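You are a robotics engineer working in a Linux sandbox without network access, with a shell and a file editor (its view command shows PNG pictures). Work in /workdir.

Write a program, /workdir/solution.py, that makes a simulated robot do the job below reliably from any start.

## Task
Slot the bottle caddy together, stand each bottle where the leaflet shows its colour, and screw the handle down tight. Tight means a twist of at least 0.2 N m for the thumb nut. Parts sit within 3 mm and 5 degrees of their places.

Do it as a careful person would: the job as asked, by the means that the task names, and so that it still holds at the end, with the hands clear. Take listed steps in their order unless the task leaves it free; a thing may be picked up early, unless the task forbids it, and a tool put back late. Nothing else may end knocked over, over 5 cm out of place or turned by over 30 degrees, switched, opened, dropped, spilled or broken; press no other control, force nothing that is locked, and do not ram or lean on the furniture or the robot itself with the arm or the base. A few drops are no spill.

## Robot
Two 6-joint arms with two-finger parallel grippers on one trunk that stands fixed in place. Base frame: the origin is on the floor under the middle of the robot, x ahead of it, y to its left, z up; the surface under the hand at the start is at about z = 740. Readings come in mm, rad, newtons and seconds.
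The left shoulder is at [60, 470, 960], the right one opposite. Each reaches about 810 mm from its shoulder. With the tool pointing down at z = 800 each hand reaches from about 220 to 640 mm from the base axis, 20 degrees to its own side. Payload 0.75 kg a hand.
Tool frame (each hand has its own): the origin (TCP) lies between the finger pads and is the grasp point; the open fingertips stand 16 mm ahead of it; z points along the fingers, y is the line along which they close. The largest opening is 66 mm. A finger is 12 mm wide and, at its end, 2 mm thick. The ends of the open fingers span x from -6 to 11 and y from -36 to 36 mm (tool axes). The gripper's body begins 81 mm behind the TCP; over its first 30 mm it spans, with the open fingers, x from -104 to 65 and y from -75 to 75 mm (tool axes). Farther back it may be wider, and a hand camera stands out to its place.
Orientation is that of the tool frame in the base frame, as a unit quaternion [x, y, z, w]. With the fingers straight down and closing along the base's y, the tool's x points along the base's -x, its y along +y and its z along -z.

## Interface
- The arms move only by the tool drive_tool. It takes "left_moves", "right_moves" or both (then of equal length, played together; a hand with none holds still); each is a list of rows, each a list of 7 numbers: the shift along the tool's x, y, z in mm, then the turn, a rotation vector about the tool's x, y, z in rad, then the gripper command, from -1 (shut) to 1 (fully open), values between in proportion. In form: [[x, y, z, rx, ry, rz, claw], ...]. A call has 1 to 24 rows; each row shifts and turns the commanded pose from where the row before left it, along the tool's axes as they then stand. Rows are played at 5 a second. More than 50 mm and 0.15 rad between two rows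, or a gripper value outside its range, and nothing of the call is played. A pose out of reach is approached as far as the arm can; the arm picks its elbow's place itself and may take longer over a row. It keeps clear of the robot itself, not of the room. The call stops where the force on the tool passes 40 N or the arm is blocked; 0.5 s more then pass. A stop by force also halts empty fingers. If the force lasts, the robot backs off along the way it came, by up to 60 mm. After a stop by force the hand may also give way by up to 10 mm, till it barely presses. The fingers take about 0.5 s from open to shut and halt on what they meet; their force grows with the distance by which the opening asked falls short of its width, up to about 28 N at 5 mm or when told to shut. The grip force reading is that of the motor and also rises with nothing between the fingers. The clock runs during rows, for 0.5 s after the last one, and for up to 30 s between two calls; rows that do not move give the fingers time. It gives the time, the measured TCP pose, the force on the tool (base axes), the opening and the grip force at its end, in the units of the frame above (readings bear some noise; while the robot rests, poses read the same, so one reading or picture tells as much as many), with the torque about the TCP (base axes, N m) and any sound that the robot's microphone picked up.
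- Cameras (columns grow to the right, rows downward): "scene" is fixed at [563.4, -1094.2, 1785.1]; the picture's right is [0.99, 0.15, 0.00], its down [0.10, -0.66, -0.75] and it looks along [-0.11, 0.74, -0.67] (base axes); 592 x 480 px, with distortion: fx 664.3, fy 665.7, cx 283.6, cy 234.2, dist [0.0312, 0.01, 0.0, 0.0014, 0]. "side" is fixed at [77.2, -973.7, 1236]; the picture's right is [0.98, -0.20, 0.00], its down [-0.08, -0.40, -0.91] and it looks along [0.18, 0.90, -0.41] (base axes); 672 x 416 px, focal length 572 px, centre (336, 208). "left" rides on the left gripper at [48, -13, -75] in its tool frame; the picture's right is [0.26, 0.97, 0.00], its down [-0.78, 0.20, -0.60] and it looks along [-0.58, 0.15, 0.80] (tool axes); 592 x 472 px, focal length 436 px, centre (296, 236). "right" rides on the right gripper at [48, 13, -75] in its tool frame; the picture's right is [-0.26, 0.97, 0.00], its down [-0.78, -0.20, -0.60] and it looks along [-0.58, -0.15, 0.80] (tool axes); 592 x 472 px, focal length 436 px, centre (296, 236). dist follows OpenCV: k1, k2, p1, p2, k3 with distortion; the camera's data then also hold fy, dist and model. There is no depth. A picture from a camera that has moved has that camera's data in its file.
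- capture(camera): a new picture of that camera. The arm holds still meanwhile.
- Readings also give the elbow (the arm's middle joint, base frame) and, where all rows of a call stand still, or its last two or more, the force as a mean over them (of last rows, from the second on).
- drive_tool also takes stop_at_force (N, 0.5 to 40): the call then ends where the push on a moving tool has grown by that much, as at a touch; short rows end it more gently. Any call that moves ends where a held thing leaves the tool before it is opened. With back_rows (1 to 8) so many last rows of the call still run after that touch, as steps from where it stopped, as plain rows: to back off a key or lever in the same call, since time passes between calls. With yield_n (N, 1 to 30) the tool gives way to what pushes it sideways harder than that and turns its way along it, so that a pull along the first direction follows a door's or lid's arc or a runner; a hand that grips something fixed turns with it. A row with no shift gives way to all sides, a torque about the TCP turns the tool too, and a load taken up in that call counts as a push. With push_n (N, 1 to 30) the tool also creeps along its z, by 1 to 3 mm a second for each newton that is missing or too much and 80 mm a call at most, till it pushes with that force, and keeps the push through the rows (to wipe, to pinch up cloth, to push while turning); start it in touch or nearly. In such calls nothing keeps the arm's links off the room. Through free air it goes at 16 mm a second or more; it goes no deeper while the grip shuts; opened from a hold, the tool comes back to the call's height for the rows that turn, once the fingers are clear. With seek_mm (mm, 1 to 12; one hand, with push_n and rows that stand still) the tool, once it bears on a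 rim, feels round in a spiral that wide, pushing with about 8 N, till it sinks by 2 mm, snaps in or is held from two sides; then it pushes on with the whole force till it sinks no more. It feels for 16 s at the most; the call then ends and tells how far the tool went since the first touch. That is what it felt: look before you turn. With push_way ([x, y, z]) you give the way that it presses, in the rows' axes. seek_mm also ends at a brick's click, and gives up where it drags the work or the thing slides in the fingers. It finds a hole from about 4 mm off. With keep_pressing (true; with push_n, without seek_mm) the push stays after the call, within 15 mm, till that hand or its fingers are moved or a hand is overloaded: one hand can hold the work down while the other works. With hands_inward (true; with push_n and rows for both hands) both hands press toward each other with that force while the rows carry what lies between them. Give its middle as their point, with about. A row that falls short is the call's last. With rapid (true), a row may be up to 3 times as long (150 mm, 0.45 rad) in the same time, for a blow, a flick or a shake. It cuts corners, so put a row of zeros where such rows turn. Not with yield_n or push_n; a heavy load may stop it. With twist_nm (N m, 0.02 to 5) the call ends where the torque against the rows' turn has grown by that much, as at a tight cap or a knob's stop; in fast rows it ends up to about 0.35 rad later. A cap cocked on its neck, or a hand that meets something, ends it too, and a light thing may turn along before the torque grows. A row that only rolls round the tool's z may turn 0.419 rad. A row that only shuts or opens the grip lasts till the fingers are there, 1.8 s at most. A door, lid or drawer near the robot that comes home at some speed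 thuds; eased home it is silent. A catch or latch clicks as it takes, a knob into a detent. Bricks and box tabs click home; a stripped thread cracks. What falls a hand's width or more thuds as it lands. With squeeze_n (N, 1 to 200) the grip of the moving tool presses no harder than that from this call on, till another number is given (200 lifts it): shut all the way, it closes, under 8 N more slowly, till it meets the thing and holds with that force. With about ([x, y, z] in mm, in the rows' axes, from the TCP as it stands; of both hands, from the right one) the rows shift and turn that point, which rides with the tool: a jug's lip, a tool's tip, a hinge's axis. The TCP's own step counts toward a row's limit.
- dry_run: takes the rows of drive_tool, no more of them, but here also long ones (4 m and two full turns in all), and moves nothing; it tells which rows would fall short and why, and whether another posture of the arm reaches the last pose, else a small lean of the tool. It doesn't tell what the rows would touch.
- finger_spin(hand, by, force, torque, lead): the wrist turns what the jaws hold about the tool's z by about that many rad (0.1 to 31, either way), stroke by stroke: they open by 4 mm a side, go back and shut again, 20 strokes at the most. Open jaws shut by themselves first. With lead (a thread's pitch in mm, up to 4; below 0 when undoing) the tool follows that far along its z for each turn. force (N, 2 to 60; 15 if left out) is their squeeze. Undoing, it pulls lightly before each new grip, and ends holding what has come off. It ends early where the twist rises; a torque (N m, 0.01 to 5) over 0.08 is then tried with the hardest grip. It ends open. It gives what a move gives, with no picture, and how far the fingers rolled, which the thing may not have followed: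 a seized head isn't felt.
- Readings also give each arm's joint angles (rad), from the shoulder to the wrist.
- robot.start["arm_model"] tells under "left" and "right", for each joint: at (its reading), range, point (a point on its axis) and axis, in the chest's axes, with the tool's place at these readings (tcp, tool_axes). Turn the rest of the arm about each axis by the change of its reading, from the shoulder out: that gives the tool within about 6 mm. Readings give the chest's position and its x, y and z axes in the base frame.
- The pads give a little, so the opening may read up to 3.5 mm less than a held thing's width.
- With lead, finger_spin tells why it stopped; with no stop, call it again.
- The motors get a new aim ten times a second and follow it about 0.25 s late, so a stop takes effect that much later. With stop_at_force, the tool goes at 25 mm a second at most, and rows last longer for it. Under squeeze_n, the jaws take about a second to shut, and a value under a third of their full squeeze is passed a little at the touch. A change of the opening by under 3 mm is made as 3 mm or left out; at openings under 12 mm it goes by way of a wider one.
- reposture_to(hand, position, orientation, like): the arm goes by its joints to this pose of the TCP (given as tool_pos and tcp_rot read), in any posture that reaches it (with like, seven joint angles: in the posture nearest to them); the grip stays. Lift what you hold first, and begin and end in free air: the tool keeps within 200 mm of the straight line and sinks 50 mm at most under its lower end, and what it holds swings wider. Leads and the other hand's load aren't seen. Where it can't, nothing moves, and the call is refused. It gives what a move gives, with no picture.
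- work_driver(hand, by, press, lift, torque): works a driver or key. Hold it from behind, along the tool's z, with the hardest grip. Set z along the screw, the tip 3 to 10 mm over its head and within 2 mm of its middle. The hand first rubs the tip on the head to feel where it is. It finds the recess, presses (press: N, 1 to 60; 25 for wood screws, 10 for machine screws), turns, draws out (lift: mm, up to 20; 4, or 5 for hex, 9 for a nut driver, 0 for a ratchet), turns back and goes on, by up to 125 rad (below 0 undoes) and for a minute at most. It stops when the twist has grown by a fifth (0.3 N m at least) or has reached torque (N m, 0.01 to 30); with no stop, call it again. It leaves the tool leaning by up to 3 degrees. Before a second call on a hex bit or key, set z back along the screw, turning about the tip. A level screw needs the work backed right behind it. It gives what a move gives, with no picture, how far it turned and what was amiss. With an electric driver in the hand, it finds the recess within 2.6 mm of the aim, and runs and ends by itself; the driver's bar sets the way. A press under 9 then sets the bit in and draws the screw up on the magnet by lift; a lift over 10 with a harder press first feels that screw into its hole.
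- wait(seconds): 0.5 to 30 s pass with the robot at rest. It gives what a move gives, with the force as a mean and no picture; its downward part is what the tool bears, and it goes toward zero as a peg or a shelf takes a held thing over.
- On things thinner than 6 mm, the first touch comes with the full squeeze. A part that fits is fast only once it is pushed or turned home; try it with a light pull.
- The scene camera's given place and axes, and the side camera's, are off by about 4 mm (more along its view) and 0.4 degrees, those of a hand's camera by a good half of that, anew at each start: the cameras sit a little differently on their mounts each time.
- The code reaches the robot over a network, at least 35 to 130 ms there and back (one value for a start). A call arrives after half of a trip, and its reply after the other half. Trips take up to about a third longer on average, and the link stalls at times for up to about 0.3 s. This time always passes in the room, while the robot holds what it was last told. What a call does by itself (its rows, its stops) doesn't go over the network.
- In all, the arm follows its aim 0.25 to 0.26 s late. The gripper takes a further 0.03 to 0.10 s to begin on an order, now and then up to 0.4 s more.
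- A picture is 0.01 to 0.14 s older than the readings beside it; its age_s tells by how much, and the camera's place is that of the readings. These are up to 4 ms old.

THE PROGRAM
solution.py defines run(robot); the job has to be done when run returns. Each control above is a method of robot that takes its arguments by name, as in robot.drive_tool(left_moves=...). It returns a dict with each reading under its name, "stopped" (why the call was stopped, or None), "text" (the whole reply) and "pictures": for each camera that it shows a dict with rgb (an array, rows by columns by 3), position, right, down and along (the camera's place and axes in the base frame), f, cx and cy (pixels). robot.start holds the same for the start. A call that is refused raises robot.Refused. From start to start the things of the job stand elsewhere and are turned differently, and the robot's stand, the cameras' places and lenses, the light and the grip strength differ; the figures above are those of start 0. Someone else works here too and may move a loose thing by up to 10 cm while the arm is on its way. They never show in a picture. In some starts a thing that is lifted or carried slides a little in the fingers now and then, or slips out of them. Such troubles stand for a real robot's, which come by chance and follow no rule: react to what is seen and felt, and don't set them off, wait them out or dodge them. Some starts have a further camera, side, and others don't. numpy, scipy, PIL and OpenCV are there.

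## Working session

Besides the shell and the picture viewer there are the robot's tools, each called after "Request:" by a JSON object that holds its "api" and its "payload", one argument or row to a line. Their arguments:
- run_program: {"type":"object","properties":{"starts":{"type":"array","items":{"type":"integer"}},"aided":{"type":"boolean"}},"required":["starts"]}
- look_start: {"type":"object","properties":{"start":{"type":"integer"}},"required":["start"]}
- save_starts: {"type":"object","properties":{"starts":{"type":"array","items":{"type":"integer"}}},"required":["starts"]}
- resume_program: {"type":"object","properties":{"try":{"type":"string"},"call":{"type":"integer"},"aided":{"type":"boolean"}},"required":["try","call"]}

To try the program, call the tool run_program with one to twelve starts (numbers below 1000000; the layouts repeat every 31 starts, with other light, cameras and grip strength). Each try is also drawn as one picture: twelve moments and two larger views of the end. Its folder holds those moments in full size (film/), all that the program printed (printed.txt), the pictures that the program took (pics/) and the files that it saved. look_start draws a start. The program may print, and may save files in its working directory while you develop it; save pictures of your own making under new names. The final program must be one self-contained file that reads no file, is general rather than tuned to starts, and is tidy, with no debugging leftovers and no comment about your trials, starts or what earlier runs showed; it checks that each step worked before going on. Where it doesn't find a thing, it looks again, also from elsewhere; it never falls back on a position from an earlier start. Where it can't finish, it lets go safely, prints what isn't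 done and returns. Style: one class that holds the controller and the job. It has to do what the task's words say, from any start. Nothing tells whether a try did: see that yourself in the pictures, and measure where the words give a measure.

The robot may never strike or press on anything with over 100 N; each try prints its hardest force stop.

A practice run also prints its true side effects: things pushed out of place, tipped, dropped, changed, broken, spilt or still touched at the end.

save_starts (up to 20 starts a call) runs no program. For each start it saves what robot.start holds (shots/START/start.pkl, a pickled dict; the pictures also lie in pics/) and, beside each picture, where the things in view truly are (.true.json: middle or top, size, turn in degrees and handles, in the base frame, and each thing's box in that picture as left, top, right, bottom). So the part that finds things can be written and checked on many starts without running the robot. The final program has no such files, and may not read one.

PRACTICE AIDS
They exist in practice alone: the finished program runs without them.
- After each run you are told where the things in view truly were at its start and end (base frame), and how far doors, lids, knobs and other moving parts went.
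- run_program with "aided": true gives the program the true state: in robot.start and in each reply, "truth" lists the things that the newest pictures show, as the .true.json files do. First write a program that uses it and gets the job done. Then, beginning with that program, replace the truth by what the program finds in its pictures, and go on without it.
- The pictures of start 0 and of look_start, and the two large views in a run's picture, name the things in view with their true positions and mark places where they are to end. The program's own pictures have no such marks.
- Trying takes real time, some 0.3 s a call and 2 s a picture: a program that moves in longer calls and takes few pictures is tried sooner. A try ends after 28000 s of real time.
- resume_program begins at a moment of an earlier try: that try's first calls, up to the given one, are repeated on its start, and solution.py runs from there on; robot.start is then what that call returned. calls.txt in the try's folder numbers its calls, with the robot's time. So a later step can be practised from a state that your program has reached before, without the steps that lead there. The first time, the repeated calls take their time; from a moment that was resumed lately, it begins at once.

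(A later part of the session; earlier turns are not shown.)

```bash
cd /workdir; wc -l src/*; cat src/a_geometry.py src/b_shapes.py
```

```text
  154 src/a_geometry.py
  238 src/b_shapes.py
  265 src/c_vision.py
  240 src/d_filter.py
  182 src/e_looking.py
  183 src/f_motion.py
  191 src/g_choosing.py
  217 src/h_job.py
 1670 total
"""Slots the bottle caddy together, fills it as the leaflet shows, and screws the handle down.

The hand cameras match shape models to their pictures. One Kalman filter holds the places of all
things together with the errors of both arms, so that each look improves both. Lengths are in mm.
"""
from functools import cache
from itertools import permutations, product
from types import SimpleNamespace

import cv2
import numpy as np
from numpy.linalg import inv, norm
from scipy.sparse.csgraph import dijkstra
from scipy.spatial import ConvexHull
from scipy.spatial.transform import Rotation

TABLE = 740.0
HANDS = ("left", "right")
OTHER = {"left": "right", "right": "left"}
SIDE = {"left": 1, "right": -1}
JOINT_SIGNS = {"left": np.array([-1, 1, 1, -1, 1, -1]), "right": np.ones(6)}
UPPER_ARM, ELBOW_BEND, FOREARM, HAND = np.hypot(59.55, 300), np.arctan2(59.55, 300), 300.0, 199.7
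JOINT_LOW = np.array([-2.2, -1.3, 0.42, -2.6, 0.2, -2.96])
JOINT_HIGH = np.array([2.2, 1.17, 2.75, 2.6, 2.14, 2.96])
STIFFNESS = np.array([43.0, 290, 200, 12, 130, 10])
OPENING = 66.0
DEG = np.pi / 180
UP = np.array([0.0, 0, 1])


# ---------------------------------------------------------------- poses and kinematics

def pose(x=0.0, y=0.0, z=0.0, yaw=0.0, pitch=0.0, roll=0.0):
    """The pose at a place, turned about z, then about its own y, then about its own x."""
    (cz, cy, cx), (sz, sy, sx) = np.cos([yaw, pitch, roll]), np.sin([yaw, pitch, roll])
    return np.array([[cz * cy, cz * sy * sx - sz * cx, cz * sy * cx + sz * sx, x],
                     [sz * cy, sz * sy * sx + cz * cx, sz * sy * cx - cz * sx, y],
                     [-sy, cy * sx, cy * cx, z],
                     [0, 0, 0, 1]])


def assemble(turn, place):
    out = np.eye(4)
    out[:3, :3], out[:3, 3] = turn, place
    return out


def step_pose(step):
    """The pose after a shift step[:3] and a turn by the rotation vector step[3:]."""
    return assemble(Rotation.from_rotvec(step[3:]).as_matrix(), step[:3])


def step_between(first, second):
    change = inv(first) @ second
    return np.r_[change[:3, 3], Rotation.from_matrix(change[:3, :3]).as_rotvec()]


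def blend(first, second, part):
    return first @ step_pose(step_between(first, second) * part)


def raised(at, height):
    return pose(z=height) @ at


def carry(at, points):
    return np.asarray(points) @ at[:3, :3].T + at[:3, 3]


def heading(at):
    return np.arctan2(at[1, 0], at[0, 0])


def tilt(at):
    return np.arccos(np.clip(at[2, 2], -1, 1))


def wrap(angle, period=2 * np.pi):
    return (angle + period / 2) % period - period / 2


def unit(vectors):
    return vectors / (norm(vectors, axis=-1, keepdims=True) + 1e-12)


def adjoint(at):
    """Takes a small step in a pose's own axes to a twist about the origin."""
    turn = at[:3, :3]
    return np.block([[turn, np.cross(at[:3, 3], turn.T).T], [np.zeros((3, 3)), turn]])


def pointing(yaw, lean=0.0, roll=0.0):
    """A tool that points down with its camera facing yaw, its fingers leaning that way by lean."""
    return pose(yaw=yaw, pitch=-lean, roll=roll) @ pose(pitch=np.pi)


def shoulder(hand):
    return pose(60, 470 * SIDE[hand], 960)


def links(root, q):
    """The frame at each joint, from the shoulder at root out, and last the tool."""
    base = root @ pose(yaw=q[0])
    upper = base @ pose(pitch=q[1] + ELBOW_BEND)
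    fore = upper @ pose(z=UPPER_ARM, pitch=q[2] - ELBOW_BEND)
    rolled = fore @ pose(z=FOREARM, yaw=q[3])
    wrist = rolled @ pose(pitch=q[4])
    return base, upper, fore, rolled, wrist, wrist @ pose(z=HAND, yaw=q[5])


def forward(root, q):
    return links(root, q)[5]


def joint_twists(root, q):
    frames = links(root, q)
    axes = np.array([frame[:3, axis] for frame, axis in zip(frames, (2, 1, 1, 2, 1, 2))])
    return np.hstack([np.cross([frame[:3, 3] for frame in frames], axes), axes]).T


def inverse(root, tool):
    """Joint angles for a tool pose; beyond reach they stretch the arm toward it."""
    tool = inv(root) @ tool
    wrist = tool[:3, 3] - HAND * tool[:3, 2]
    bend = np.arccos(np.clip((wrist @ wrist - UPPER_ARM ** 2 - FOREARM ** 2) / (2 * UPPER_ARM * FOREARM), -1, 1))
    swing = np.arctan2(wrist[1], wrist[0])
    rise = (np.arctan2(np.hypot(wrist[0], wrist[1]), wrist[2])
            - np.arctan2(FOREARM * np.sin(bend), UPPER_ARM + FOREARM * np.cos(bend)))
    rest = pose(yaw=swing, pitch=rise + bend)[:3, :3].T @ tool[:3, :3]
    return np.array([swing, rise - ELBOW_BEND, bend + ELBOW_BEND, np.arctan2(rest[1, 2], rest[0, 2]),
                     np.arccos(np.clip(rest[2, 2], -1, 1)), np.arctan2(rest[2, 1], -rest[2, 0])])


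def slack(q):
    """How far the joint angles stay inside their working range."""
    return min((q - JOINT_LOW).min(), (JOINT_HIGH - q).min())


def lead(q, way, force):
    """How far the joints' commands have to lead for weight, for friction and for a force of the tool."""
    root = np.eye(4)
    place = forward(root, q)[:3, 3]
    reach = norm(place[:2])
    weight, friction = np.array([0, 0.039 * reach, 9, 0, 0, 0]), np.array([1.5, 0.028 * reach, 8, 2, 4, 2.5])
    return (way * friction - weight + joint_twists(root, q).T @ np.r_[force, np.cross(place, force)] / STIFFNESS) / 1000


def eased(length):
    """The parts of the way at each row of a move that starts and ends gently, by at most 1 / length a row."""
    count = int(length) + min(3, 1 + int(2 * length))
    speeds = np.minimum(np.minimum(np.arange(1, count + 1), np.arange(count, 0, -1)), 2.5)
    return np.cumsum(speeds) / speeds.sum()


# ---------------------------------------------------------------- shapes

def prism(outline, axis, low, high):
    outline = np.array(outline, float)
    return np.vstack([np.insert(outline, axis, low, 1), np.insert(outline, axis, high, 1)])


def box(x0, x1, y0, y1, z0, z1):
    return prism([(x0, y0), (x1, y0), (x1, y1), (x0, y1)], 2, z0, z1)


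def ring(x, y, radius, z, count):
    angle = np.arange(count) * 2 * np.pi / count
    return np.c_[x + radius * np.cos(angle), y + radius * np.sin(angle), np.full(count, z)]


def facets(corners):
    planes = ConvexHull(corners).equations
    return planes[np.unique(planes.round(4) + 0.0, axis=0, return_index=True)[1]]


def depths(planes, points):
    """Signed distance, never too large, from each point to the nearest of some convex pieces."""
    return (planes[:, :, :3] @ points.T + planes[:, :, 3:]).max(1).min(0)


def solid(pieces=(), turned=(), rims=(), step=3.0, grain=11.0):
    """A shape of convex pieces, turned parts (x, y, profile of radius and height) and sharp rims.

    It holds planes for hiding and clearance, samples of its edges and outlines, and skin points.
    """
    rng = np.random.default_rng(0)
    frusta, outline = [], []
    for x, y, profile in turned:
        for (r0, z0), (r1, z1) in zip(profile, profile[1:]):
            if z1 > z0:
                frusta.append(np.vstack([ring(x, y, r0, z0, 12), ring(x, y, r1, z1, 12)]))
                count = round(np.hypot(r1 - r0, z1 - z0) / step)
                outline += [(x, y, r0 + (r1 - r0) * part, z0 + (z1 - z0) * part, (r0 - r1) / (z1 - z0))
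                            for part in (np.arange(count) + 0.5) / max(count, 1)]
    hulls = [*pieces, *frusta]
    planes = [facets(corners) for corners in hulls]
    points, ways = [np.zeros((0, 3))], [np.zeros((0, 3))]
    for corners, faces in zip(pieces, planes):
        on = np.abs(corners @ faces[:, :3].T + faces[:, 3]) < 1e-4
        for i, j in zip(*np.nonzero(np.triu(on.astype(int) @ on.T >= 2, 1))):
            count = int(norm(corners[j] - corners[i]) / step)
            points.append(corners[i] + np.outer(np.arange(count) + 0.5, corners[j] - corners[i]) / max(count, 1))
            ways.append(np.tile(unit(corners[j] - corners[i]), (count, 1)))
    most = max(map(len, planes))
    planes = np.array([np.resize(faces, (most, 4)) for faces in planes])
    points, ways = np.vstack(points), np.vstack(ways)
    side = unit(np.cross(ways, [0.3, 0.5, 0.81]))
    buried = [depths(planes, points + 0.3 * (side * np.cos(a) + np.cross(ways, side) * np.sin(a))) < 1e-6
              for a in np.arange(0, 360, 10) * DEG]
    sharp = np.mean(buried, 0) < 0.45
    points, ways = points[sharp], ways[sharp]
    for x, y, radius, z in rims:
        circle = ring(x, y, radius, z, max(12, int(2 * np.pi * radius / step)))
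        points, ways = np.vstack([points, circle]), np.vstack([ways, unit(np.cross(UP, circle - [x, y, z]))])
    skin = []
    for corners in hulls:
        triangles = corners[ConvexHull(corners).simplices]
        areas = norm(np.cross(triangles[:, 1] - triangles[:, 0], triangles[:, 2] - triangles[:, 0]), axis=1) / 2
        chosen = np.searchsorted(np.cumsum(areas), np.arange(grain ** 2 / 2, areas.sum(), grain ** 2))
        skin.append(np.einsum("nk,nki->ni", rng.dirichlet([1, 1, 1], len(chosen)), triangles[chosen]))
    corners = np.vstack(hulls)
    middle = (corners.min(0) + corners.max(0)) / 2
    skin = rng.permutation(np.vstack(skin))
    return SimpleNamespace(planes=planes, points=points, ways=ways, outline=np.reshape(outline, (-1, 5)), skin=skin,
                           hulls=hulls, corners=corners, low=corners.min(0), high=corners.max(0), middle=middle,
                           radius=norm(corners - middle, axis=1).max(), paints=[], halo=[], round=not pieces,
                           feelers=np.vstack([skin, corners, points[::max(1, int(grain / step))]]))


def painted(shape, *paints, halo=()):
    """Adds colour probes, each a paint with the heights between which it lies, and points that lack the first."""
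    shape.halo = halo
    for name, low, high in paints:
        points = shape.middle + 0.9 * (shape.skin - shape.middle) if shape.radius < 40 else shape.skin
        shape.paints.append((name, points[(points[:, 2] >= low) & (points[:, 2] <= high)][:60]))
    return shape


FEET, FLOOR, CLEAT_TOP, WALL_TOP, STUD_TOP, STUD_X = 3.3, 11.3, 75.8, 165.0, 188.0, 111.0
CELL, BOARD_HEIGHT, HANDLE_HEIGHT, NUT_HEIGHT, BOTTLE_HEIGHT = 68.0, 62.0, 14.5, 14.0, 145.0
STAND_PITCH, STAND_FLOOR = 38.0, 8.0
BOARDS = ("middle", "side", "cross")
BOTTLES = {"cider": "yellow", "bitter": "red", "ginger": "blue"}
ROUND = (*BOTTLES, "nut")
# The caps in the leaflet's view from above, row by row, in the frame of the sheet's lower edge.
DOTS = np.array([(0.5 * up, y, 1 + 0.866 * up) for up in (61, 32) for y in (-99, -128, -157)])


def frame_shape():
    pieces = [box(-117, 117, -82, 82, FEET, FLOOR)]
    gable = [(-82, FLOOR), (82, FLOOR), (82, CLEAT_TOP), (18, WALL_TOP), (-18, WALL_TOP), (-82, CLEAT_TOP)]
    for end in (-1, 1):
        pieces.append(prism(gable, 0, end * 105, end * 117))
        for side, (a, b) in product((-1, 1), ((3.4, CELL - 3.4), (CELL + 3.4, 82))):
            cleat = np.vstack([box(99, 105, a, b, FLOOR, CLEAT_TOP - 4),
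                               box(101.1, 105, a + 2.5, b - 2.5, CLEAT_TOP, CLEAT_TOP)[:4]])
            pieces.append(cleat * [end, side, 1])
    studs = [(end * STUD_X, 0, [(2.9, WALL_TOP), (2.9, STUD_TOP - 4), (2.2, STUD_TOP)]) for end in (-1, 1)]
    return painted(solid(pieces, studs, grain=14), ("wood", 0, WALL_TOP))


def board_shape(kind):
    """A board with its origin under its middle. Cross boards are slotted from below, others from above."""
    cross = kind == "cross"
    half, slots = (81.8, (-CELL, 0, CELL)) if cross else (104.4, (-CELL / 2, CELL / 2))
    cuts = [-half, *(slot + way * 3.65 for slot in slots for way in (-1, 1)), half]
    outlines = [[(a + 2.4, 62), (b - 2.4, 62), (b, 59.3), (b, 30.6), (a, 30.6), (a, 59.3)]
                for a, b in zip(cuts[::2], cuts[1::2])]
    outlines.append([(-half, 30.6), (half, 30.6), (half, 2.6), (half - 2.4, 0), (2.4 - half, 0), (-half, 2.6)])
    pieces = [prism([(x, BOARD_HEIGHT - z if cross else z) for x, z in outline], 1, -3, 3) for outline in outlines]
    return painted(solid(pieces), ({"cross": "brown", "side": "green", "middle": "wood"}[kind], 40, 60))


def stand_shape():
    ribs = [box(-70, 70, k * STAND_PITCH + side * 3.75, k * STAND_PITCH + side * 9.75, STAND_FLOOR, 22)
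            for k in range(-2, 3) for side in (-1, 1)]
    return painted(solid([box(-70, 70, -92, 92, 0, STAND_FLOOR), *ribs], grain=25), ("brown", 4, 23))


def bottle_shape(kind):
    profile = [(26, 0), (27.8, 4), (28, 86), (26.8, 94), (24.1, 102), (14.7, 118), (13.1, 126), (12.4, 137.5),
               (14.9, 137.5), (14.2, 143), (12.5, BOTTLE_HEIGHT)]
    shape = solid([], [(0, 0, profile)], [(0, 0, 26.4, 1), (0, 0, 14.9, 137.8), (0, 0, 13.5, 144)], 2.5, 9)
    return painted(shape, (BOTTLES[kind], 139, 146), (kind, 80, 115), halo=ring(0, 0, 27, 141, 12))


@cache
def shape_of(kind):
    if kind in BOTTLES:
        return bottle_shape(kind)
    if kind in BOARDS:
        return board_shape(kind)
    if kind == "handle":
        holes = [(end * STUD_X, 0, 3.7, z) for end in (-1, 1) for z in (0, HANDLE_HEIGHT)]
        halo = np.array(list(product(range(-110, 111, 44), (-30, 30), [7])))
        return painted(solid([box(-124, 124, -12, 12, 0, HANDLE_HEIGHT)], rims=holes), ("wood", 1, 16), halo=halo)
    if kind == "nut":
        rims = [(0, 0, 12.4, NUT_HEIGHT), (0, 0, 3.1, NUT_HEIGHT), (0, 0, 12.6, 5)]
        shape = solid([], [(0, 0, [(7, 0), (7, 5), (12.9, 5), (12.9, NUT_HEIGHT)])], rims, 1.5, 6)
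        return painted(shape, ("brass", 5, 15), halo=ring(0, 0, 26, 9, 12))
    if kind == "leaflet":
        return solid([prism([(0, 0), (150, 263), (153, 261), (3, 0)], 1, -210, 210)], step=6, grain=40)
    if kind == "room":
        housings = [box(-20, 140, side * 390, side * 550, 833, 990) for side in (-1, 1)]
        return solid([box(-200, 175, -800, 800, 500, 835), *housings], step=2000, grain=500)
    if kind == "table":
        return solid([box(0, 1000, -900, 900, 500, TABLE - 4)], step=2000, grain=500)
    if kind == "berth":
        return solid([box(-117, 117, -82, 82, 0, STUD_TOP)], step=200, grain=200)
    return {"frame": frame_shape, "stand": stand_shape}[kind]()


def joined(parts):
    """One shape of several that have flat faces, each given with its pose."""
    whole = solid([carry(at, hull) for shape, at in parts for hull in shape.hulls], step=4, grain=40)
    whole.paints = [(name, carry(at, points[:20])) for shape, at in parts for name, points in shape.paints]
    return whole


@cache
def finger_shape(side):
    """A finger with its pad in the plane y = 0, and the edges of it that its own camera sees."""
    def section(z, x0, x1, y0, y1):
        return box(x0, x1, side * y0, side * y1, z, z)[:4]
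    waist, heel = section(-12, -12, 14, 0, 14), section(-50, -25, 22, 6, 30)
    shape = solid([np.vstack([section(16, -2, 8.5, 0, 2.5), waist]), np.vstack([waist, heel]),
                   np.vstack([heel, section(-81, -18, 18, 8, 30)])], step=8, grain=12)
    lines = [((8.554, 2.94, 14), (15.853, 18.403, -22), 24), ((-2.246, 0.109, 14), (-17.305, 4.27, -28), 24),
             ((4, -0.087, 15.857), (-3, -0.029, 15.62), 6)]
    shape.marks = np.vstack([np.linspace(a, b, count) for a, b, count in lines]) * [1, side, 1]
    shape.mark_ways = unit(np.vstack([[np.subtract(b, a)] * count for a, b, count in lines]) * [1, side, 1])
    return shape


@cache
def arm_shapes(hand):
    """Upper arm, forearm, wrist and gripper body, in the frames that links() gives."""
    y = -13 * SIDE[hand]
    gripper = [box(-20, 18, -75, 75, -102, -76), box(-26, 22, -26, 26, -150, -102),
               box(-106, -26, -25, 25, -142, -94), box(18, 65, y - 12, y + 12, -94, -71)]
    return [solid(pieces, step=grain, grain=grain) for pieces, grain in (
        ([box(-70, 30, -35, 35, 0, 330)], 60), ([box(-25, 25, -35, 35, -25, 300)], 30),
        ([box(-28, 28, -32, 32, -25, 50)], 20), (gripper, 14))]


def arm_parts(hand, root, q, width):
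    """The shapes of an arm with their poses, the two fingers and the gripper's body last."""
    frames, shapes = links(root, q), arm_shapes(hand)
    fingers = [(finger_shape(side), frames[5] @ pose(y=side * width / 2)) for side in (-1, 1)]
    return [*zip(shapes, (frames[1], frames[2], frames[4])), *fingers, (shapes[3], frames[5])]


def hides(shape, points, eye, margin=-0.08):
    """Which points the shape hides from the eye, all given in the shape's own frame."""
    ray = eye - points
    along = np.clip(((shape.middle - points) * ray).sum(1) / (ray * ray).sum(1), 0, 1)
    hidden = norm(points + along[:, None] * ray - shape.middle, axis=1) < shape.radius + 2
    if hidden.any():
        near = shape.planes[:, :, :3] @ points[hidden].T + shape.planes[:, :, 3:] - margin
        far = (shape.planes[:, :, :3] @ eye + shape.planes[:, :, 3] - margin)[:, :, None]
        crossing = near / (near - far + 1e-12)
        enter = np.where(near > 0, np.where(far > 0, 2, crossing), 0).max(1)
        leave = np.where((far > 0) & (near <= 0), crossing, 1).min(1)
        hidden[hidden] = (enter < leave).any(0)
    return hidden


def distance(shape, at, points, enough):
    """The least distance from points to a shape at a pose, up to enough."""
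    local = (points - at[:3, 3]) @ at[:3, :3]
    bounds = np.maximum(shape.low - local, local - shape.high).max(1)
    close = bounds < max(enough, 0)
    return min(enough, np.maximum(depths(shape.planes, local[close]), bounds[close]).min()) if close.any() else enough


def clearance(parts, obstacles, enough=50.0):
    """The least distance, up to enough, from parts (shape, pose) to obstacles (shape, pose, allowance)."""
    middles = np.array([carry(at, shape.middle) for shape, at in parts])
    radii = np.array([shape.radius for shape, _ in parts])
    feelers = [carry(at, shape.feelers) for shape, at in parts]
    least = enough
    for shape, at, allowance in obstacles:
        local = (middles - at[:3, 3]) @ at[:3, :3]
        gaps = norm(np.maximum(np.maximum(shape.low - local, local - shape.high), 0), axis=1) - radii
        for index in np.nonzero(gaps - allowance < least)[0]:
            gap = distance(shape, at, feelers[index], least + allowance)
            if gap < 20:
                gap = distance(*parts[index], carry(at, shape.corners), gap)
            least = gap - allowance
    return least
```

```bash
cd /workdir; cat src/c_vision.py src/d_filter.py
```

```text
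# ---------------------------------------------------------------- matching shapes to pictures

# Each paint's hue, the spread of that, and its least and most saturation, with the table taken as grey.
PAINTS = {"wood": (-0.98, 0.07, 0.27, 0.62), "brown": (-0.91, 0.12, 0.35, 1.0), "green": (-2.5, 0.35, 0.22, 0.55),
          "brass": (-1.23, 0.08, 0.5, 1.1), "red": (-0.08, 0.12, 0.5, 1.5), "yellow": (-1.43, 0.06, 0.55, 1.5),
          "blue": (2.05, 0.18, 0.35, 1.1), "cider": (-2.18, 0.16, 0.5, 1.5), "bitter": (-0.58, 0.2, 0.28, 1.1),
          "ginger": (-1.25, 0.07, 0.6, 1.1)}
BINS = 8


def project(view, points):
    return points[..., :2] / np.maximum(points[..., 2:], 1) * view.focal + view.centre


def lookup(image, pixels, *layer):
    """Values at the nearest pixels; the border stands in for all that lies beyond it."""
    rows, columns = image.shape[-2:]
    column = np.clip(pixels[..., 0] + 0.5, 0, columns - 1).astype(int)
    return image[(*layer, np.clip(pixels[..., 1] + 0.5, 0, rows - 1).astype(int), column)]


def finger_mask(view, mount, width):
    """The pixels that the hand's own fingers cover, and the picture's border."""
    rows, columns = view.size
    grid = np.stack(np.meshgrid(np.arange(2, columns, 4), np.arange(2, rows, 4)), -1)
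    rays = np.c_[(grid.reshape(-1, 2) - view.centre) / view.focal, np.ones(grid.size // 2)] * 200
    covered = False
    for side in (-1, 1):
        eye = pose(y=-side * width / 2) @ mount
        covered = covered | hides(finger_shape(side), carry(eye, rays), eye[:3, 3], 0.9)
    mask = cv2.resize(covered.reshape(grid.shape[:2]).astype(np.uint8), (columns, rows), interpolation=cv2.INTER_NEAREST)
    mask[:4] = mask[-4:] = mask[:, :4] = mask[:, -4:] = 1
    return mask > 0


def develop(view, rgb):
    """Adds to a view its tones, colours, and the distance to the nearest edge of each direction."""
    view.tone = cv2.GaussianBlur(np.sqrt(rgb.astype(np.float32) + 4) * 16, (0, 0), 0.7)
    smooth = cv2.GaussianBlur(view.tone, (0, 0), 0.8)
    dx, dy = cv2.Sobel(smooth, -1, 1, 0) / 8, cv2.Sobel(smooth, -1, 0, 1) / 8
    xx, yy, xy = (dx * dx).sum(2), (dy * dy).sum(2), (dx * dy).sum(2)
    angle, strength = np.arctan2(2 * xy, xx - yy) / 2, np.sqrt((xx + yy + np.hypot(xx - yy, 2 * xy)) / 2)
    view.faint = max(1.2, 2.5 * float(np.median(strength)))
    slopes = [(50 * strength * part(angle)).astype(np.int16) for part in (np.cos, np.sin)]
    edges = cv2.Canny(*slopes, 50 * view.faint, 100 * view.faint, L2gradient=True) > 0
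    view.distance = np.array([
        cv2.distanceTransform((~edges | (np.abs(wrap(angle - k * np.pi / BINS, np.pi)) > 0.33)).astype(np.uint8),
                              cv2.DIST_L2, 3) for k in range(BINS)])
    logs = np.log(cv2.GaussianBlur(rgb.astype(np.float32), (0, 0), 1.0) + 4)
    view.chroma, view.light = logs[..., ::2] - logs[..., 1:2], logs[..., 1]


def table_cast(views):
    """The chroma that the grey table has in one camera's pictures."""
    chroma = np.vstack([view.chroma[~view.mask & (np.abs(view.light - 4.7) < 0.7)][::20] for view in views])
    cast = np.zeros(2)
    for radius in (0.3, 0.15, 0.08, 0.05, 0.04):
        cast = np.median(chroma[norm(chroma - cast, axis=1) < radius], 0)
    return cast


def tint(view, cast):
    red, blue = view.chroma[..., 0] - cast[0], view.chroma[..., 1] - cast[1]
    view.hue, view.saturation, view.likeness = np.arctan2(blue, red), np.log(np.hypot(red, blue) + 1e-3), {}


def likeness(view, paint):
    """How much each pixel looks like a paint, from 0 to 1."""
    if paint not in view.likeness:
        hue, spread, pale, deep = PAINTS[paint]
        off = (view.saturation - view.saturation.clip(np.log(pale), np.log(deep))) / 0.2
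        view.likeness[paint] = np.exp(-0.5 * (off ** 2 + ((wrap(view.hue - hue) / spread) ** 2 - 1.5).clip(0)))
    return view.likeness[paint]


def in_sight(view, points, at, blockers):
    """Which points of a thing at a pose (camera frame, as are the blockers') the view can show."""
    points = carry(at, points)
    seen = (points[:, 2] > 20) & ~lookup(view.mask, project(view, points))
    for shape, other, margin in blockers:
        if seen.any():
            back = inv(other)
            seen[seen] = ~hides(shape, carry(back, points[seen]), back[:3, 3], margin)
    return seen


def edge_samples(view, shape, at, blockers):
    """The visible points of a shape's edges, each with the normal of its plane through the eye."""
    eye = inv(at)[:3, 3]
    points, normals = [shape.points], [unit(np.cross(shape.ways, shape.points - eye))]
    x, y, radius, z, slope = shape.outline.T
    cosine = (radius + slope * (z - eye[2])) / np.hypot(eye[0] - x, eye[1] - y)
    for side in (-1, 1):
        angle = np.arctan2(eye[1] - y, eye[0] - x) + side * np.arccos(np.clip(cosine, -1, 1))
        grazed = np.abs(cosine) < 0.97
        points.append(np.c_[x + radius * np.cos(angle), y + radius * np.sin(angle), z][grazed])
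        normals.append(unit(np.c_[np.cos(angle), np.sin(angle), slope])[grazed])
    points, normals = np.vstack(points), np.vstack(normals)
    seen = in_sight(view, points, at, [*blockers, (shape, at, -0.08)])
    return points[seen], normals[seen]


def in_picture(view, points, normals, at):
    """Pixels and picture normals of edge samples, and how a step of the thing moves them along those."""
    placed, across = carry(at, points), (normals @ at[:3, :3].T)[:, :2]
    gain = view.focal / (np.maximum(placed[:, 2], 1) * (norm(across, axis=1) + 1e-6))
    return project(view, placed), unit(across), np.c_[normals, np.cross(points, normals)] * gain[:, None]


def nearest_edges(view, pixels, across, span):
    """The offset along each normal to the best edge within span, and the trust it deserves."""
    offsets = np.arange(-span - 1, span + 1.1, 0.5)
    profile = 0
    for shift in (-2, 0, 2):
        at = pixels[:, None] + across[:, None] * offsets[:, None] + shift * (across[:, None, ::-1] * [1, -1])
        profile = profile + cv2.remap(view.tone, at.astype(np.float32), None, cv2.INTER_LINEAR,
                                      borderMode=cv2.BORDER_REPLICATE) / 3
    slope, offsets = norm(profile[:, 2:] - profile[:, :-2], axis=2), offsets[1:-1]
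    peak = (slope[:, 1:-1] > slope[:, :-2]) & (slope[:, 1:-1] >= slope[:, 2:])
    merit = peak * np.minimum(slope[:, 1:-1], 8 * view.faint) * np.exp(-0.5 * (offsets[1:-1] / (0.6 * span)) ** 2)
    row, best = np.arange(len(pixels)), merit.argmax(1) + 1
    before, top, after = (slope[row, best + k] for k in (-1, 0, 1))
    offset = offsets[best] + 0.5 * np.clip(0.5 * (before - after) / (before - 2 * top + after - 1e-6), -1, 1)
    return offset, np.clip((top / view.faint - 1) / 1.5, 0, 1) * (merit.max(1) > 0)


def moved_pixels(view, points, at, steps):
    turns = at[:3, :3] @ Rotation.from_rotvec(steps[:, 3:]).as_matrix()
    return project(view, points @ turns.transpose(0, 2, 1) + carry(at, steps[:, :3])[:, None])


def paint_scores(view, paints, at, steps):
    """How well the colours fit after each step: the mean over the paints that are in sight."""
    scores = []
    for name, points in paints:
        pixels = moved_pixels(view, points, at, steps)
        free = ~lookup(view.mask, pixels)
        doubt = 1 + 0.1 * len(points)
        scores.append(((lookup(likeness(view, name), pixels) * free).sum(1) + 0.3 * doubt) / (free.sum(1) + doubt))
    return np.mean(scores, 0) if scores else np.full(len(steps), 0.6)


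def rough_steps(view, points, normals, paints, at, spread, rng):
    """A few steps from the expected pose, as far as its spread allows, that bring it onto edges."""
    some = rng.permutation(len(points))[:140]
    _, across, gain = in_picture(view, points[some], normals[some], at)
    bins = np.round(np.arctan2(across[:, 1], across[:, 0]) * BINS / np.pi).astype(int) % BINS
    root = np.linalg.cholesky(spread)
    power, axes = np.linalg.eigh((gain @ root).T @ (gain @ root) / len(some))
    power, root = np.maximum(power, 0), root @ axes
    if power.sum() < 0.5:
        return [np.zeros(6)]
    scale = np.clip(np.sqrt(power.max()) / 3, 1.5, 8)
    cloud = rng.normal(size=(int(min(12000, 60 * np.sqrt(1 + 4 * power / scale ** 2).prod())), 6)) * 1.3
    while True:
        steps = cloud @ root.T
        distance = lookup(view.distance, moved_pixels(view, points[some], at, steps), bins)
        score = (np.mean(1 / (1 + (distance / scale) ** 2), 1) + 0.5 * paint_scores(view, paints, at, steps)
                 - 0.004 * (cloud ** 2).sum(1))
        best = []
        for candidate in cloud[np.argsort(-score)[:300]]:
            if len(best) < 12 and all(power @ (candidate - kept) ** 2 > scale ** 2 for kept in best):
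                best.append(candidate)
        if scale < 1.1:
            return [root @ candidate for candidate in best[:3]]
        scatter = rng.normal(size=(90, len(best), 6)) * 0.5 / np.sqrt(1 + power / scale ** 2)
        cloud, scale = np.vstack([best, (best + scatter).reshape(-1, 6)]), scale * 0.7


def refine(view, sampler, at, spread, step):
    """Draws a pose onto the edges near it. Gives the step, what the picture says of it, and the fit."""
    prior = inv(spread)
    for span in (3, 2.5, 2, 2):
        if span != 2.5:
            points, normals = sampler(at @ step_pose(step))
        if len(points) < 12:
            return None
        pixels, across, _ = in_picture(view, points, normals, at @ step_pose(step))
        offset, trust = nearest_edges(view, pixels, across, span)
        found = pixels + across * offset[:, None]
        for _ in range(3):
            pixels, _, gain = in_picture(view, points, normals, at @ step_pose(step))
            miss = ((found - pixels) * across).sum(1)
            weight = trust / (1 + (miss / (0.3 * span)) ** 2)
            information, pull = gain.T @ (gain * weight[:, None]), gain.T @ (weight * miss)
            evidence = pull + information @ step
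            step = np.linalg.solve(information + prior, evidence)
    return SimpleNamespace(step=step, information=information, evidence=evidence, fit=weight.mean(), count=len(points),
                           surprise=step @ prior @ step, pixels=pixels, weight=weight)


def match(view, shape, at, spread, blockers, rng, sampler=None):
    """The best match of a shape near a pose in the camera's frame, or None if it is out of sight."""
    sampler = sampler or (lambda placed: edge_samples(view, shape, placed, blockers))
    spread = spread + np.diag([1e-4] * 3 + [1e-8] * 3)
    points, normals = sampler(at)
    if len(points) < 16:
        return None
    paints = [(name, probes[in_sight(view, probes, at, blockers)]) for name, probes in shape.paints]
    paints = [(name, probes) for name, probes in paints if len(probes) > 2]
    results = [refine(view, sampler, at, spread, step)
               for step in rough_steps(view, points, normals, paints, at, spread, rng)]
    results = [result for result in results if result]
    for result in results:
        result.colour = paint_scores(view, paints, at, result.step[None])[0]
        result.merit = result.fit + 0.5 * result.colour - 0.004 * result.surprise
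    return max(results, key=lambda result: result.merit, default=None)


def on_level(view, camera, pixels, heights):
    """Where the rays through some pixels meet given heights."""
    rays = np.c_[(pixels - view.centre) / view.focal, np.ones(len(pixels))] @ camera[:3, :3].T
    return camera[:3, 3] + rays * ((heights - camera[2, 3]) / np.minimum(rays[:, 2], -0.01))[:, None]


def unclaimed(view, camera, scenery):
    """A view with all that is already known masked out."""
    mask = np.zeros(view.size, np.uint8)
    for shape, at, _ in scenery:
        for hull in shape.hulls:
            corners = carry(inv(camera) @ at, hull)
            if corners[:, 2].min() > 10:
                cv2.fillConvexPoly(mask, cv2.convexHull(project(view, corners).astype(np.int32)), 1)
    return SimpleNamespace(**{**vars(view), "mask": view.mask | (cv2.dilate(mask, np.ones((7, 7))) > 0)})


def guesses(view, camera, shape, rng, count=3000):
    """A few upright poses on the table at which a shape's colours fit the picture, each with a score."""
    paint, probes = shape.paints[0]
    pixels = np.argwhere((likeness(view, paint) > 0.5) & ~view.mask)[:, ::-1]
    if len(pixels) < 20:
        return []
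    probes, steps = rng.choice(probes, count), np.zeros((count, 6))
    steps[:, 5] = 0 if shape.round else rng.uniform(-np.pi, np.pi, count)
    steps[:, :3] = (on_level(view, camera, rng.choice(pixels, count), TABLE + probes[:, 2])
                    - Rotation.from_rotvec(steps[:, 3:]).apply(probes))
    steps = steps[(np.abs(steps[:, :2] - [490, 0]) < [320, 680]).all(1)]
    scores = paint_scores(view, shape.paints, inv(camera), steps)
    if len(shape.halo):
        scores -= 0.6 * paint_scores(view, [(paint, shape.halo)], inv(camera), steps)
    found = []
    while len(found) < 4 and scores.max(initial=0) > 0.35:
        best = steps[scores.argmax()]
        found.append((scores.max(), step_pose(best)))
        scores[np.hypot(norm((steps - best)[:, :2], axis=1), 120 * wrap(steps[:, 5] - best[5], np.pi)) < 40] = 0
    return found


def leaflet_dots(view, camera):
    """The leaflet's pose and the paints of the six caps in its view from above, if they show."""
    paints, centres = [], []
    for paint in BOTTLES.values():
        _, _, stats, middles = cv2.connectedComponentsWithStats((likeness(view, paint) > 0.4).astype(np.uint8))
        dots = (stats[:, 4] > 20) & (stats[:, 4] < 900) & (stats[:, 4] > 0.5 * stats[:, 2] * stats[:, 3])
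        paints, centres = paints + [paint] * dots.sum(), centres + list(middles[dots])
    centres = np.reshape(centres, (-1, 2))
    for left, right in permutations(on_level(view, camera, centres, TABLE + DOTS[0, 2]), 2):
        if abs(norm(left - right) - norm(DOTS[0] - DOTS[2])) < 6 and left[1] > right[1]:
            at = pose(*(left + right) / 2, np.arctan2(right[0] - left[0], left[1] - right[1])) @ pose(*-DOTS[1])
            pixels = project(view, carry(inv(camera) @ at, DOTS))
            gaps = norm(pixels[:, None] - centres, axis=2)
            shown = [paints[index] for index in gaps.argmin(1)]
            if gaps.min(1).max() < 0.2 * norm(pixels[0] - pixels[1]) and all(shown.count(p) == 2 for p in shown):
                return at, shown
    return None
# ---------------------------------------------------------------- grips and reach

def handling(width, opening, pinch, depth, shifts, leans, lift, entry, stops, back=55):
    """How a kind of thing is handled.

    The fingers come from back along their axis, and meet it at the height pinch, depth ahead of the TCP.
    It leaves its place by lift, comes to its seat from entry above, and is looked at from the stops.
    """
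    return SimpleNamespace(**locals())


HANDLING = {
    "middle": handling(6, 22, 45, 5, (0, -15, 15), (10, 20, 30), 75, 190, (162, 143, 73, 53, 0)),
    "side": handling(6, 22, 45, 5, (0, -15, 15), (10, 20, 30, 40), 75, 120, (96, 76, 53, 0)),
    "cross": handling(6, 22, 45, 5, (-42, -34, -26, 26, 34, 42), (15, 23, 30, 38), 75, 85, (70, 50, 20, 0)),
    **{kind: handling(29, 48, 141, 0, (0,), (15, 25, 35, 45), 35, 155, (72, 52, 0)) for kind in BOTTLES},
    "handle": handling(24, 44, 7.5, 11, (0, -25, 25, -50, 50), (10, 20, 30, 40), 35, 45, (31, 14, 0)),
    "nut": handling(26, 48, 9.5, 9.5, (0,), (15, 30, 45), 35, 35, (15,)),
    "frame": handling(12, 44, 125, 0, (0,), (10, 20, 30, 40), 0, 0, (), 105),
}
RETREAT, ELBOW_ROOM = 35, 60


@cache
def grips(kind):
    """Tool poses in a thing's frame with their costs, and the turns that leave the thing as it is."""
    how, tools, costs = HANDLING[kind], [], []
    for shift, lean in product(how.shifts, np.r_[0, how.leans, np.negative(how.leans)] * DEG):
        tool = pose(shift, 0, how.pinch) @ pointing(0, lean) @ pose(-4.5 * abs(np.sin(lean)), 0, -how.depth)
        tools.append(raised(tool, max(0, 2.5 - carry(tool, finger_shape(1).corners)[:, 2].min())))
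        costs.append((lean / (22 * DEG)) ** 2 + (shift / 40) ** 2)
    turns = np.array([pose(yaw=yaw * DEG) for yaw in range(0, 360, 15 if kind in ROUND else 180)])
    return SimpleNamespace(tools=np.array(tools), costs=np.array(costs), turns=turns)


def strain(root, wrists, rise):
    """What the stretch of an arm costs with its wrist at some places and higher by rise."""
    stretch = np.stack([norm(wrists + height * UP - root[:3, 3], axis=-1) for height in (0, rise)])
    return (((stretch - 540).clip(0) / 30) ** 2 + 3 * (stretch - 594).clip(0)).sum(0)


def efforts(root, kind, places, rise):
    """The strain of holding a thing at each of some poses, with each of its grips and in each of its turns."""
    wrists = grips(kind).turns @ grips(kind).tools[:, None] @ [0, 0, -HAND, 1]
    return strain(root, np.einsum("nij,gtj->ngti", np.reshape(places, (-1, 4, 4))[:, :3], wrists, optimize=True), rise)


def awkwardness(q):
    """What a posture costs for being near the joints' limits."""
    room = np.minimum(q - JOINT_LOW, JOINT_HIGH - q)
    return np.inf if room.min() < 0.01 else (((0.35 - np.delete(room, 2)).clip(0) / 0.15) ** 2).sum() + 0.05 * q[3:] @ q[3:]


def tightness(gap):
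    return (max(25 - gap, 0) / 9) ** 2 if gap > 3 else np.inf


def crampedness(kind, at, obstacles):
    """What each grip and turn costs for the room that the open hand has with a thing at a pose."""
    hand = [(finger_shape(side), pose(y=side * HANDLING[kind].opening / 2)) for side in (-1, 1)]
    hand.append((arm_shapes("left")[3], np.eye(4)))
    return np.array([[tightness(clearance([(shape, at @ turn @ grip @ local) for shape, local in hand], obstacles, 25))
                      for turn in grips(kind).turns] for grip in grips(kind).tools])


def seat_for(kind, parent, local, entry, stops):
    """A place to put a thing, with the cost of each grip there; a nut is screwed on held straight."""
    costs = grips(kind).costs[:, None]
    costs = np.where(costs > 0, np.inf, 0) if kind == "nut" and parent else costs
    return SimpleNamespace(kind=kind, parent=parent, local=local, entry=entry, stops=stops, costs=costs, thing=None)


def level_poses(places, ways):
    """Poses on the table for places and headings given as complex numbers."""
    poses = np.tile(pose(z=TABLE), (len(places), 1, 1))
    poses[:, :2, 3], poses[:, :2, 0] = np.c_[places.real, places.imag], np.c_[ways.real, ways.imag]
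    poses[:, :2, 1] = np.c_[-ways.imag, ways.real]
    return poses


def dragged(frames, ends, pulls, steps=12):
    """The poses through which frames slide when their end walls are pulled along; the far feet trail."""
    ways = ends * (frames[:, 0, 0] + 1j * frames[:, 1, 0])
    walls, path = frames[:, 0, 3] + 1j * frames[:, 1, 3] + STUD_X * ways, [frames]
    for _ in range(steps):
        walls, ways = walls + pulls / steps, 240 * ways + pulls / steps
        ways /= np.abs(ways)
        path.append(level_poses(walls - STUD_X * ways, ends * ways))
    return np.stack(path, 1)


def wall(end):
    return pose(end * STUD_X, yaw=np.pi / 2)


# ---------------------------------------------------------------- the controller

# Where the left hand looks from (x, y, z, heading and lean in degrees), in rounds; the right one mirrors it.
OUTLOOKS = (((230, 500, 1110, 0, -5), (230, 330, 1120, 0, -5), (270, 200, 1100, -35, 0), (200, 120, 1060, 0, -10),
             (430, 230, 1060, -150, -5), (450, 380, 1080, -55, 0), (420, 380, 1060, 0, 20)),
            ((400, 520, 1080, -25, 15), (380, 250, 1080, 10, 15), (350, 150, 1060, -20, 15), (330, 130, 1060, -70, -5),
             (480, 300, 1070, 170, -15), (520, 480, 1070, -120, -10), (330, 450, 1080, -90, -10)))

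# The spreads of an arm's errors: joint offsets, joint drift, the camera's place on the hand, the shoulder's place.
ARM_SPREAD = np.array([[0.02, 0.02, 0.025, 0.045, 0.04, 0.045], [0.0014, 0.0016, 0.002, 0.002, 0.0022, 0.002],
                       [2.0, 2.0, 3.5, 0.005, 0.005, 0.005], [3.5, 3.5, 2.5, 0.004, 0.005, 0]])
MODEL_NOISE = np.array([0.15] * 3 + [0.0012] * 3)
IN_MM = np.array([1, 1, 1, 100, 100, 100])
SLOTTED = np.diag(np.square([1.5, 0.6, 0.8, 0.012, 0.006, 0.005]))
GRIPPED = np.diag(np.square([2.0, 0.25, 2.0, 0.008, 0.04, 0.008]))


def upright(kind, shift, turn):
    """The covariance of a thing that stands on its base."""
    return np.diag(np.square([shift, shift, 0.3, 0.002, 0.002, 0 if kind in ROUND else turn]))


class Caddy:
    """Holds the estimate of the scene, the arm control and the job."""

    def __init__(self, robot):
        self.robot, self.reading = robot, robot.start
        self.rng = np.random.default_rng(1)
        self.covariance = np.diag(np.tile(ARM_SPREAD.ravel(), 2) ** 2)
        self.arms, self.things = {}, []
        for index, hand in enumerate(HANDS):
            q = self.joints(hand)
            mount = inv(forward(shoulder(hand), q)) @ self.camera_reading(robot.start["pictures"][hand])
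            self.arms[hand] = SimpleNamespace(
                slot=ARM_SPREAD.size * index, offset=np.zeros(6), drift=np.zeros(6), drift_at=q, eye=mount,
                root=shoulder(hand), mount=mount, cast=np.zeros(2, np.float32), aim=None, synced=False, goal=q, lag=np.zeros(6), way=np.zeros(6),
                claw=1.0, held=None)
        self.frame, self.stand, self.leaflet = (self.add(kind) for kind in ("frame", "stand", "leaflet"))
        for place, kind in enumerate(("side", "side", "middle", "cross", "cross"), -2):
            self.anchor(self.add(kind), self.stand, pose(0, place * STAND_PITCH, STAND_FLOOR), SLOTTED)
        for kind in ("handle", *BOTTLES, *BOTTLES, "nut", "nut"):
            self.add(kind)
        self.cells, self.table, self.seats = None, None, []

    # ------------------------------------------------------------ readings and the filter

    def joints(self, hand):
        """The arm's joint angles as read, from both the joints' and the tool's reading."""
        tool = assemble(Rotation.from_quat(self.reading[f"{hand}_tcp_rot"]).as_matrix(), self.reading[f"{hand}_tool_pos"])
        q = np.delete(self.reading[f"{hand}_joint angles"], 2) * JOINT_SIGNS[hand]
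        weights = np.array([1, 1, 1, 200, 200, 200])
        gain = weights[:, None] * (inv(adjoint(tool)) @ joint_twists(shoulder(hand), q))
        return q + np.linalg.solve(gain.T @ gain + 300 ** 2 * np.eye(6),
                                   gain.T @ (weights * step_between(forward(shoulder(hand), q), tool)))

    def width(self, hand):
        return self.reading[f"{hand}_width"]

    @staticmethod
    def camera_reading(picture):
        axes = np.array([picture["right"], picture["down"], picture["along"]]).T
        return assemble(Rotation.from_matrix(axes).as_matrix(), picture["position"])

    def kinship(self, hand, q):
        return np.exp(-norm((q - self.arms[hand].drift_at) * [1, 1, 1, 0.7, 0.7, 0.3]) / 0.8)

    def error(self, hand, q):
        """True less read joint angles: a lasting offset, and a drift that holds only near the last look."""
        arm = self.arms[hand]
        return arm.offset + arm.drift * self.kinship(hand, q)

    def true_joints(self, hand, q=None):
        q = self.joints(hand) if q is None else q
        return q + self.error(hand, q)

    def tool(self, hand, q=None):
        return forward(self.arms[hand].root, self.true_joints(hand, q))

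    def parts(self, hand):
        return arm_parts(hand, self.arms[hand].root, self.true_joints(hand), self.width(hand))

    def where(self, thing):
        if thing.parent is None:
            return thing.local
        return (self.tool(thing.parent) if thing.parent in HANDS else self.where(thing.parent)) @ thing.local

    def known(self, *kinds):
        """The things, of these kinds or of all, whose places are known."""
        return [thing for thing in self.things if (thing.kind in kinds or not kinds)
                and not thing.lost and not getattr(thing.parent, "lost", False)]

    def sway(self, thing, q=None):
        """How the state's errors move a thing, or a hand at the reading q: a twist for each."""
        if thing in HANDS:
            arm, gain = self.arms[thing], np.zeros((6, len(self.covariance)))
            gain[:, arm.slot:arm.slot + 12] = np.tile(joint_twists(arm.root, self.true_joints(thing, q)), 2)
            gain[:, arm.slot + 18:arm.slot + 24] = adjoint(arm.root)
            return gain
        gain = np.zeros((6, len(self.covariance))) if thing.parent is None else self.sway(thing.parent)
        gain[:, thing.slot:thing.slot + 6] = adjoint(self.where(thing))
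        return gain

    def drift_to(self, hand, q):
        arm, keep = self.arms[hand], self.kinship(hand, q)
        part = slice(arm.slot + 6, arm.slot + 12)
        self.covariance[part] *= keep
        self.covariance[:, part] *= keep
        self.covariance[part, part] += np.diag((1 - keep ** 2) * ARM_SPREAD[1] ** 2)
        arm.drift, arm.drift_at = arm.drift * keep, q

    def add(self, kind):
        thing = SimpleNamespace(slot=len(self.covariance), kind=kind, shape=shape_of(kind), parent=None, local=None,
                                lost=True, misses=0, seat=None, home=None)
        self.covariance = np.pad(self.covariance, (0, 6))
        self.things.append(thing)
        return thing

    def anchor(self, thing, parent, local, spread):
        """Sets what a thing rests on or is held by, its pose there, and how unsure that is."""
        thing.parent, thing.local, thing.lost, thing.misses = parent, local, False, 0
        part = slice(thing.slot, thing.slot + 6)
        self.covariance[part] = self.covariance[:, part] = 0
        self.loosen(thing, spread)

    def loosen(self, thing, spread):
        part = slice(thing.slot, thing.slot + 6)
        self.covariance[part, part] += spread

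    def absorb(self, result, noise=MODEL_NOISE):
        """Updates the filter with a match; a long step counts for less, as it is only nearly linear."""
        noise = noise * max(1, norm(result.step * IN_MM) / 2.5) ** 1.5
        soften = inv(np.eye(6) + result.information * noise ** 2)
        information, evidence = soften @ result.information, soften @ result.evidence
        reach = self.covariance @ result.gain.T
        kalman = reach @ inv(np.eye(6) + information @ result.gain @ reach)
        change = kalman @ evidence
        self.covariance -= kalman @ information @ reach.T
        self.covariance = (self.covariance + self.covariance.T) / 2
        for arm in self.arms.values():
            offset, drift, eye, root = change[arm.slot:arm.slot + ARM_SPREAD.size].reshape(-1, 6)
            arm.offset, arm.drift = arm.offset + offset, arm.drift + drift
            arm.eye, arm.root = arm.eye @ step_pose(eye), arm.root @ step_pose(root)
        for thing in self.things:
            if thing.local is not None:
                thing.local = thing.local @ step_pose(change[thing.slot:thing.slot + 6])
```

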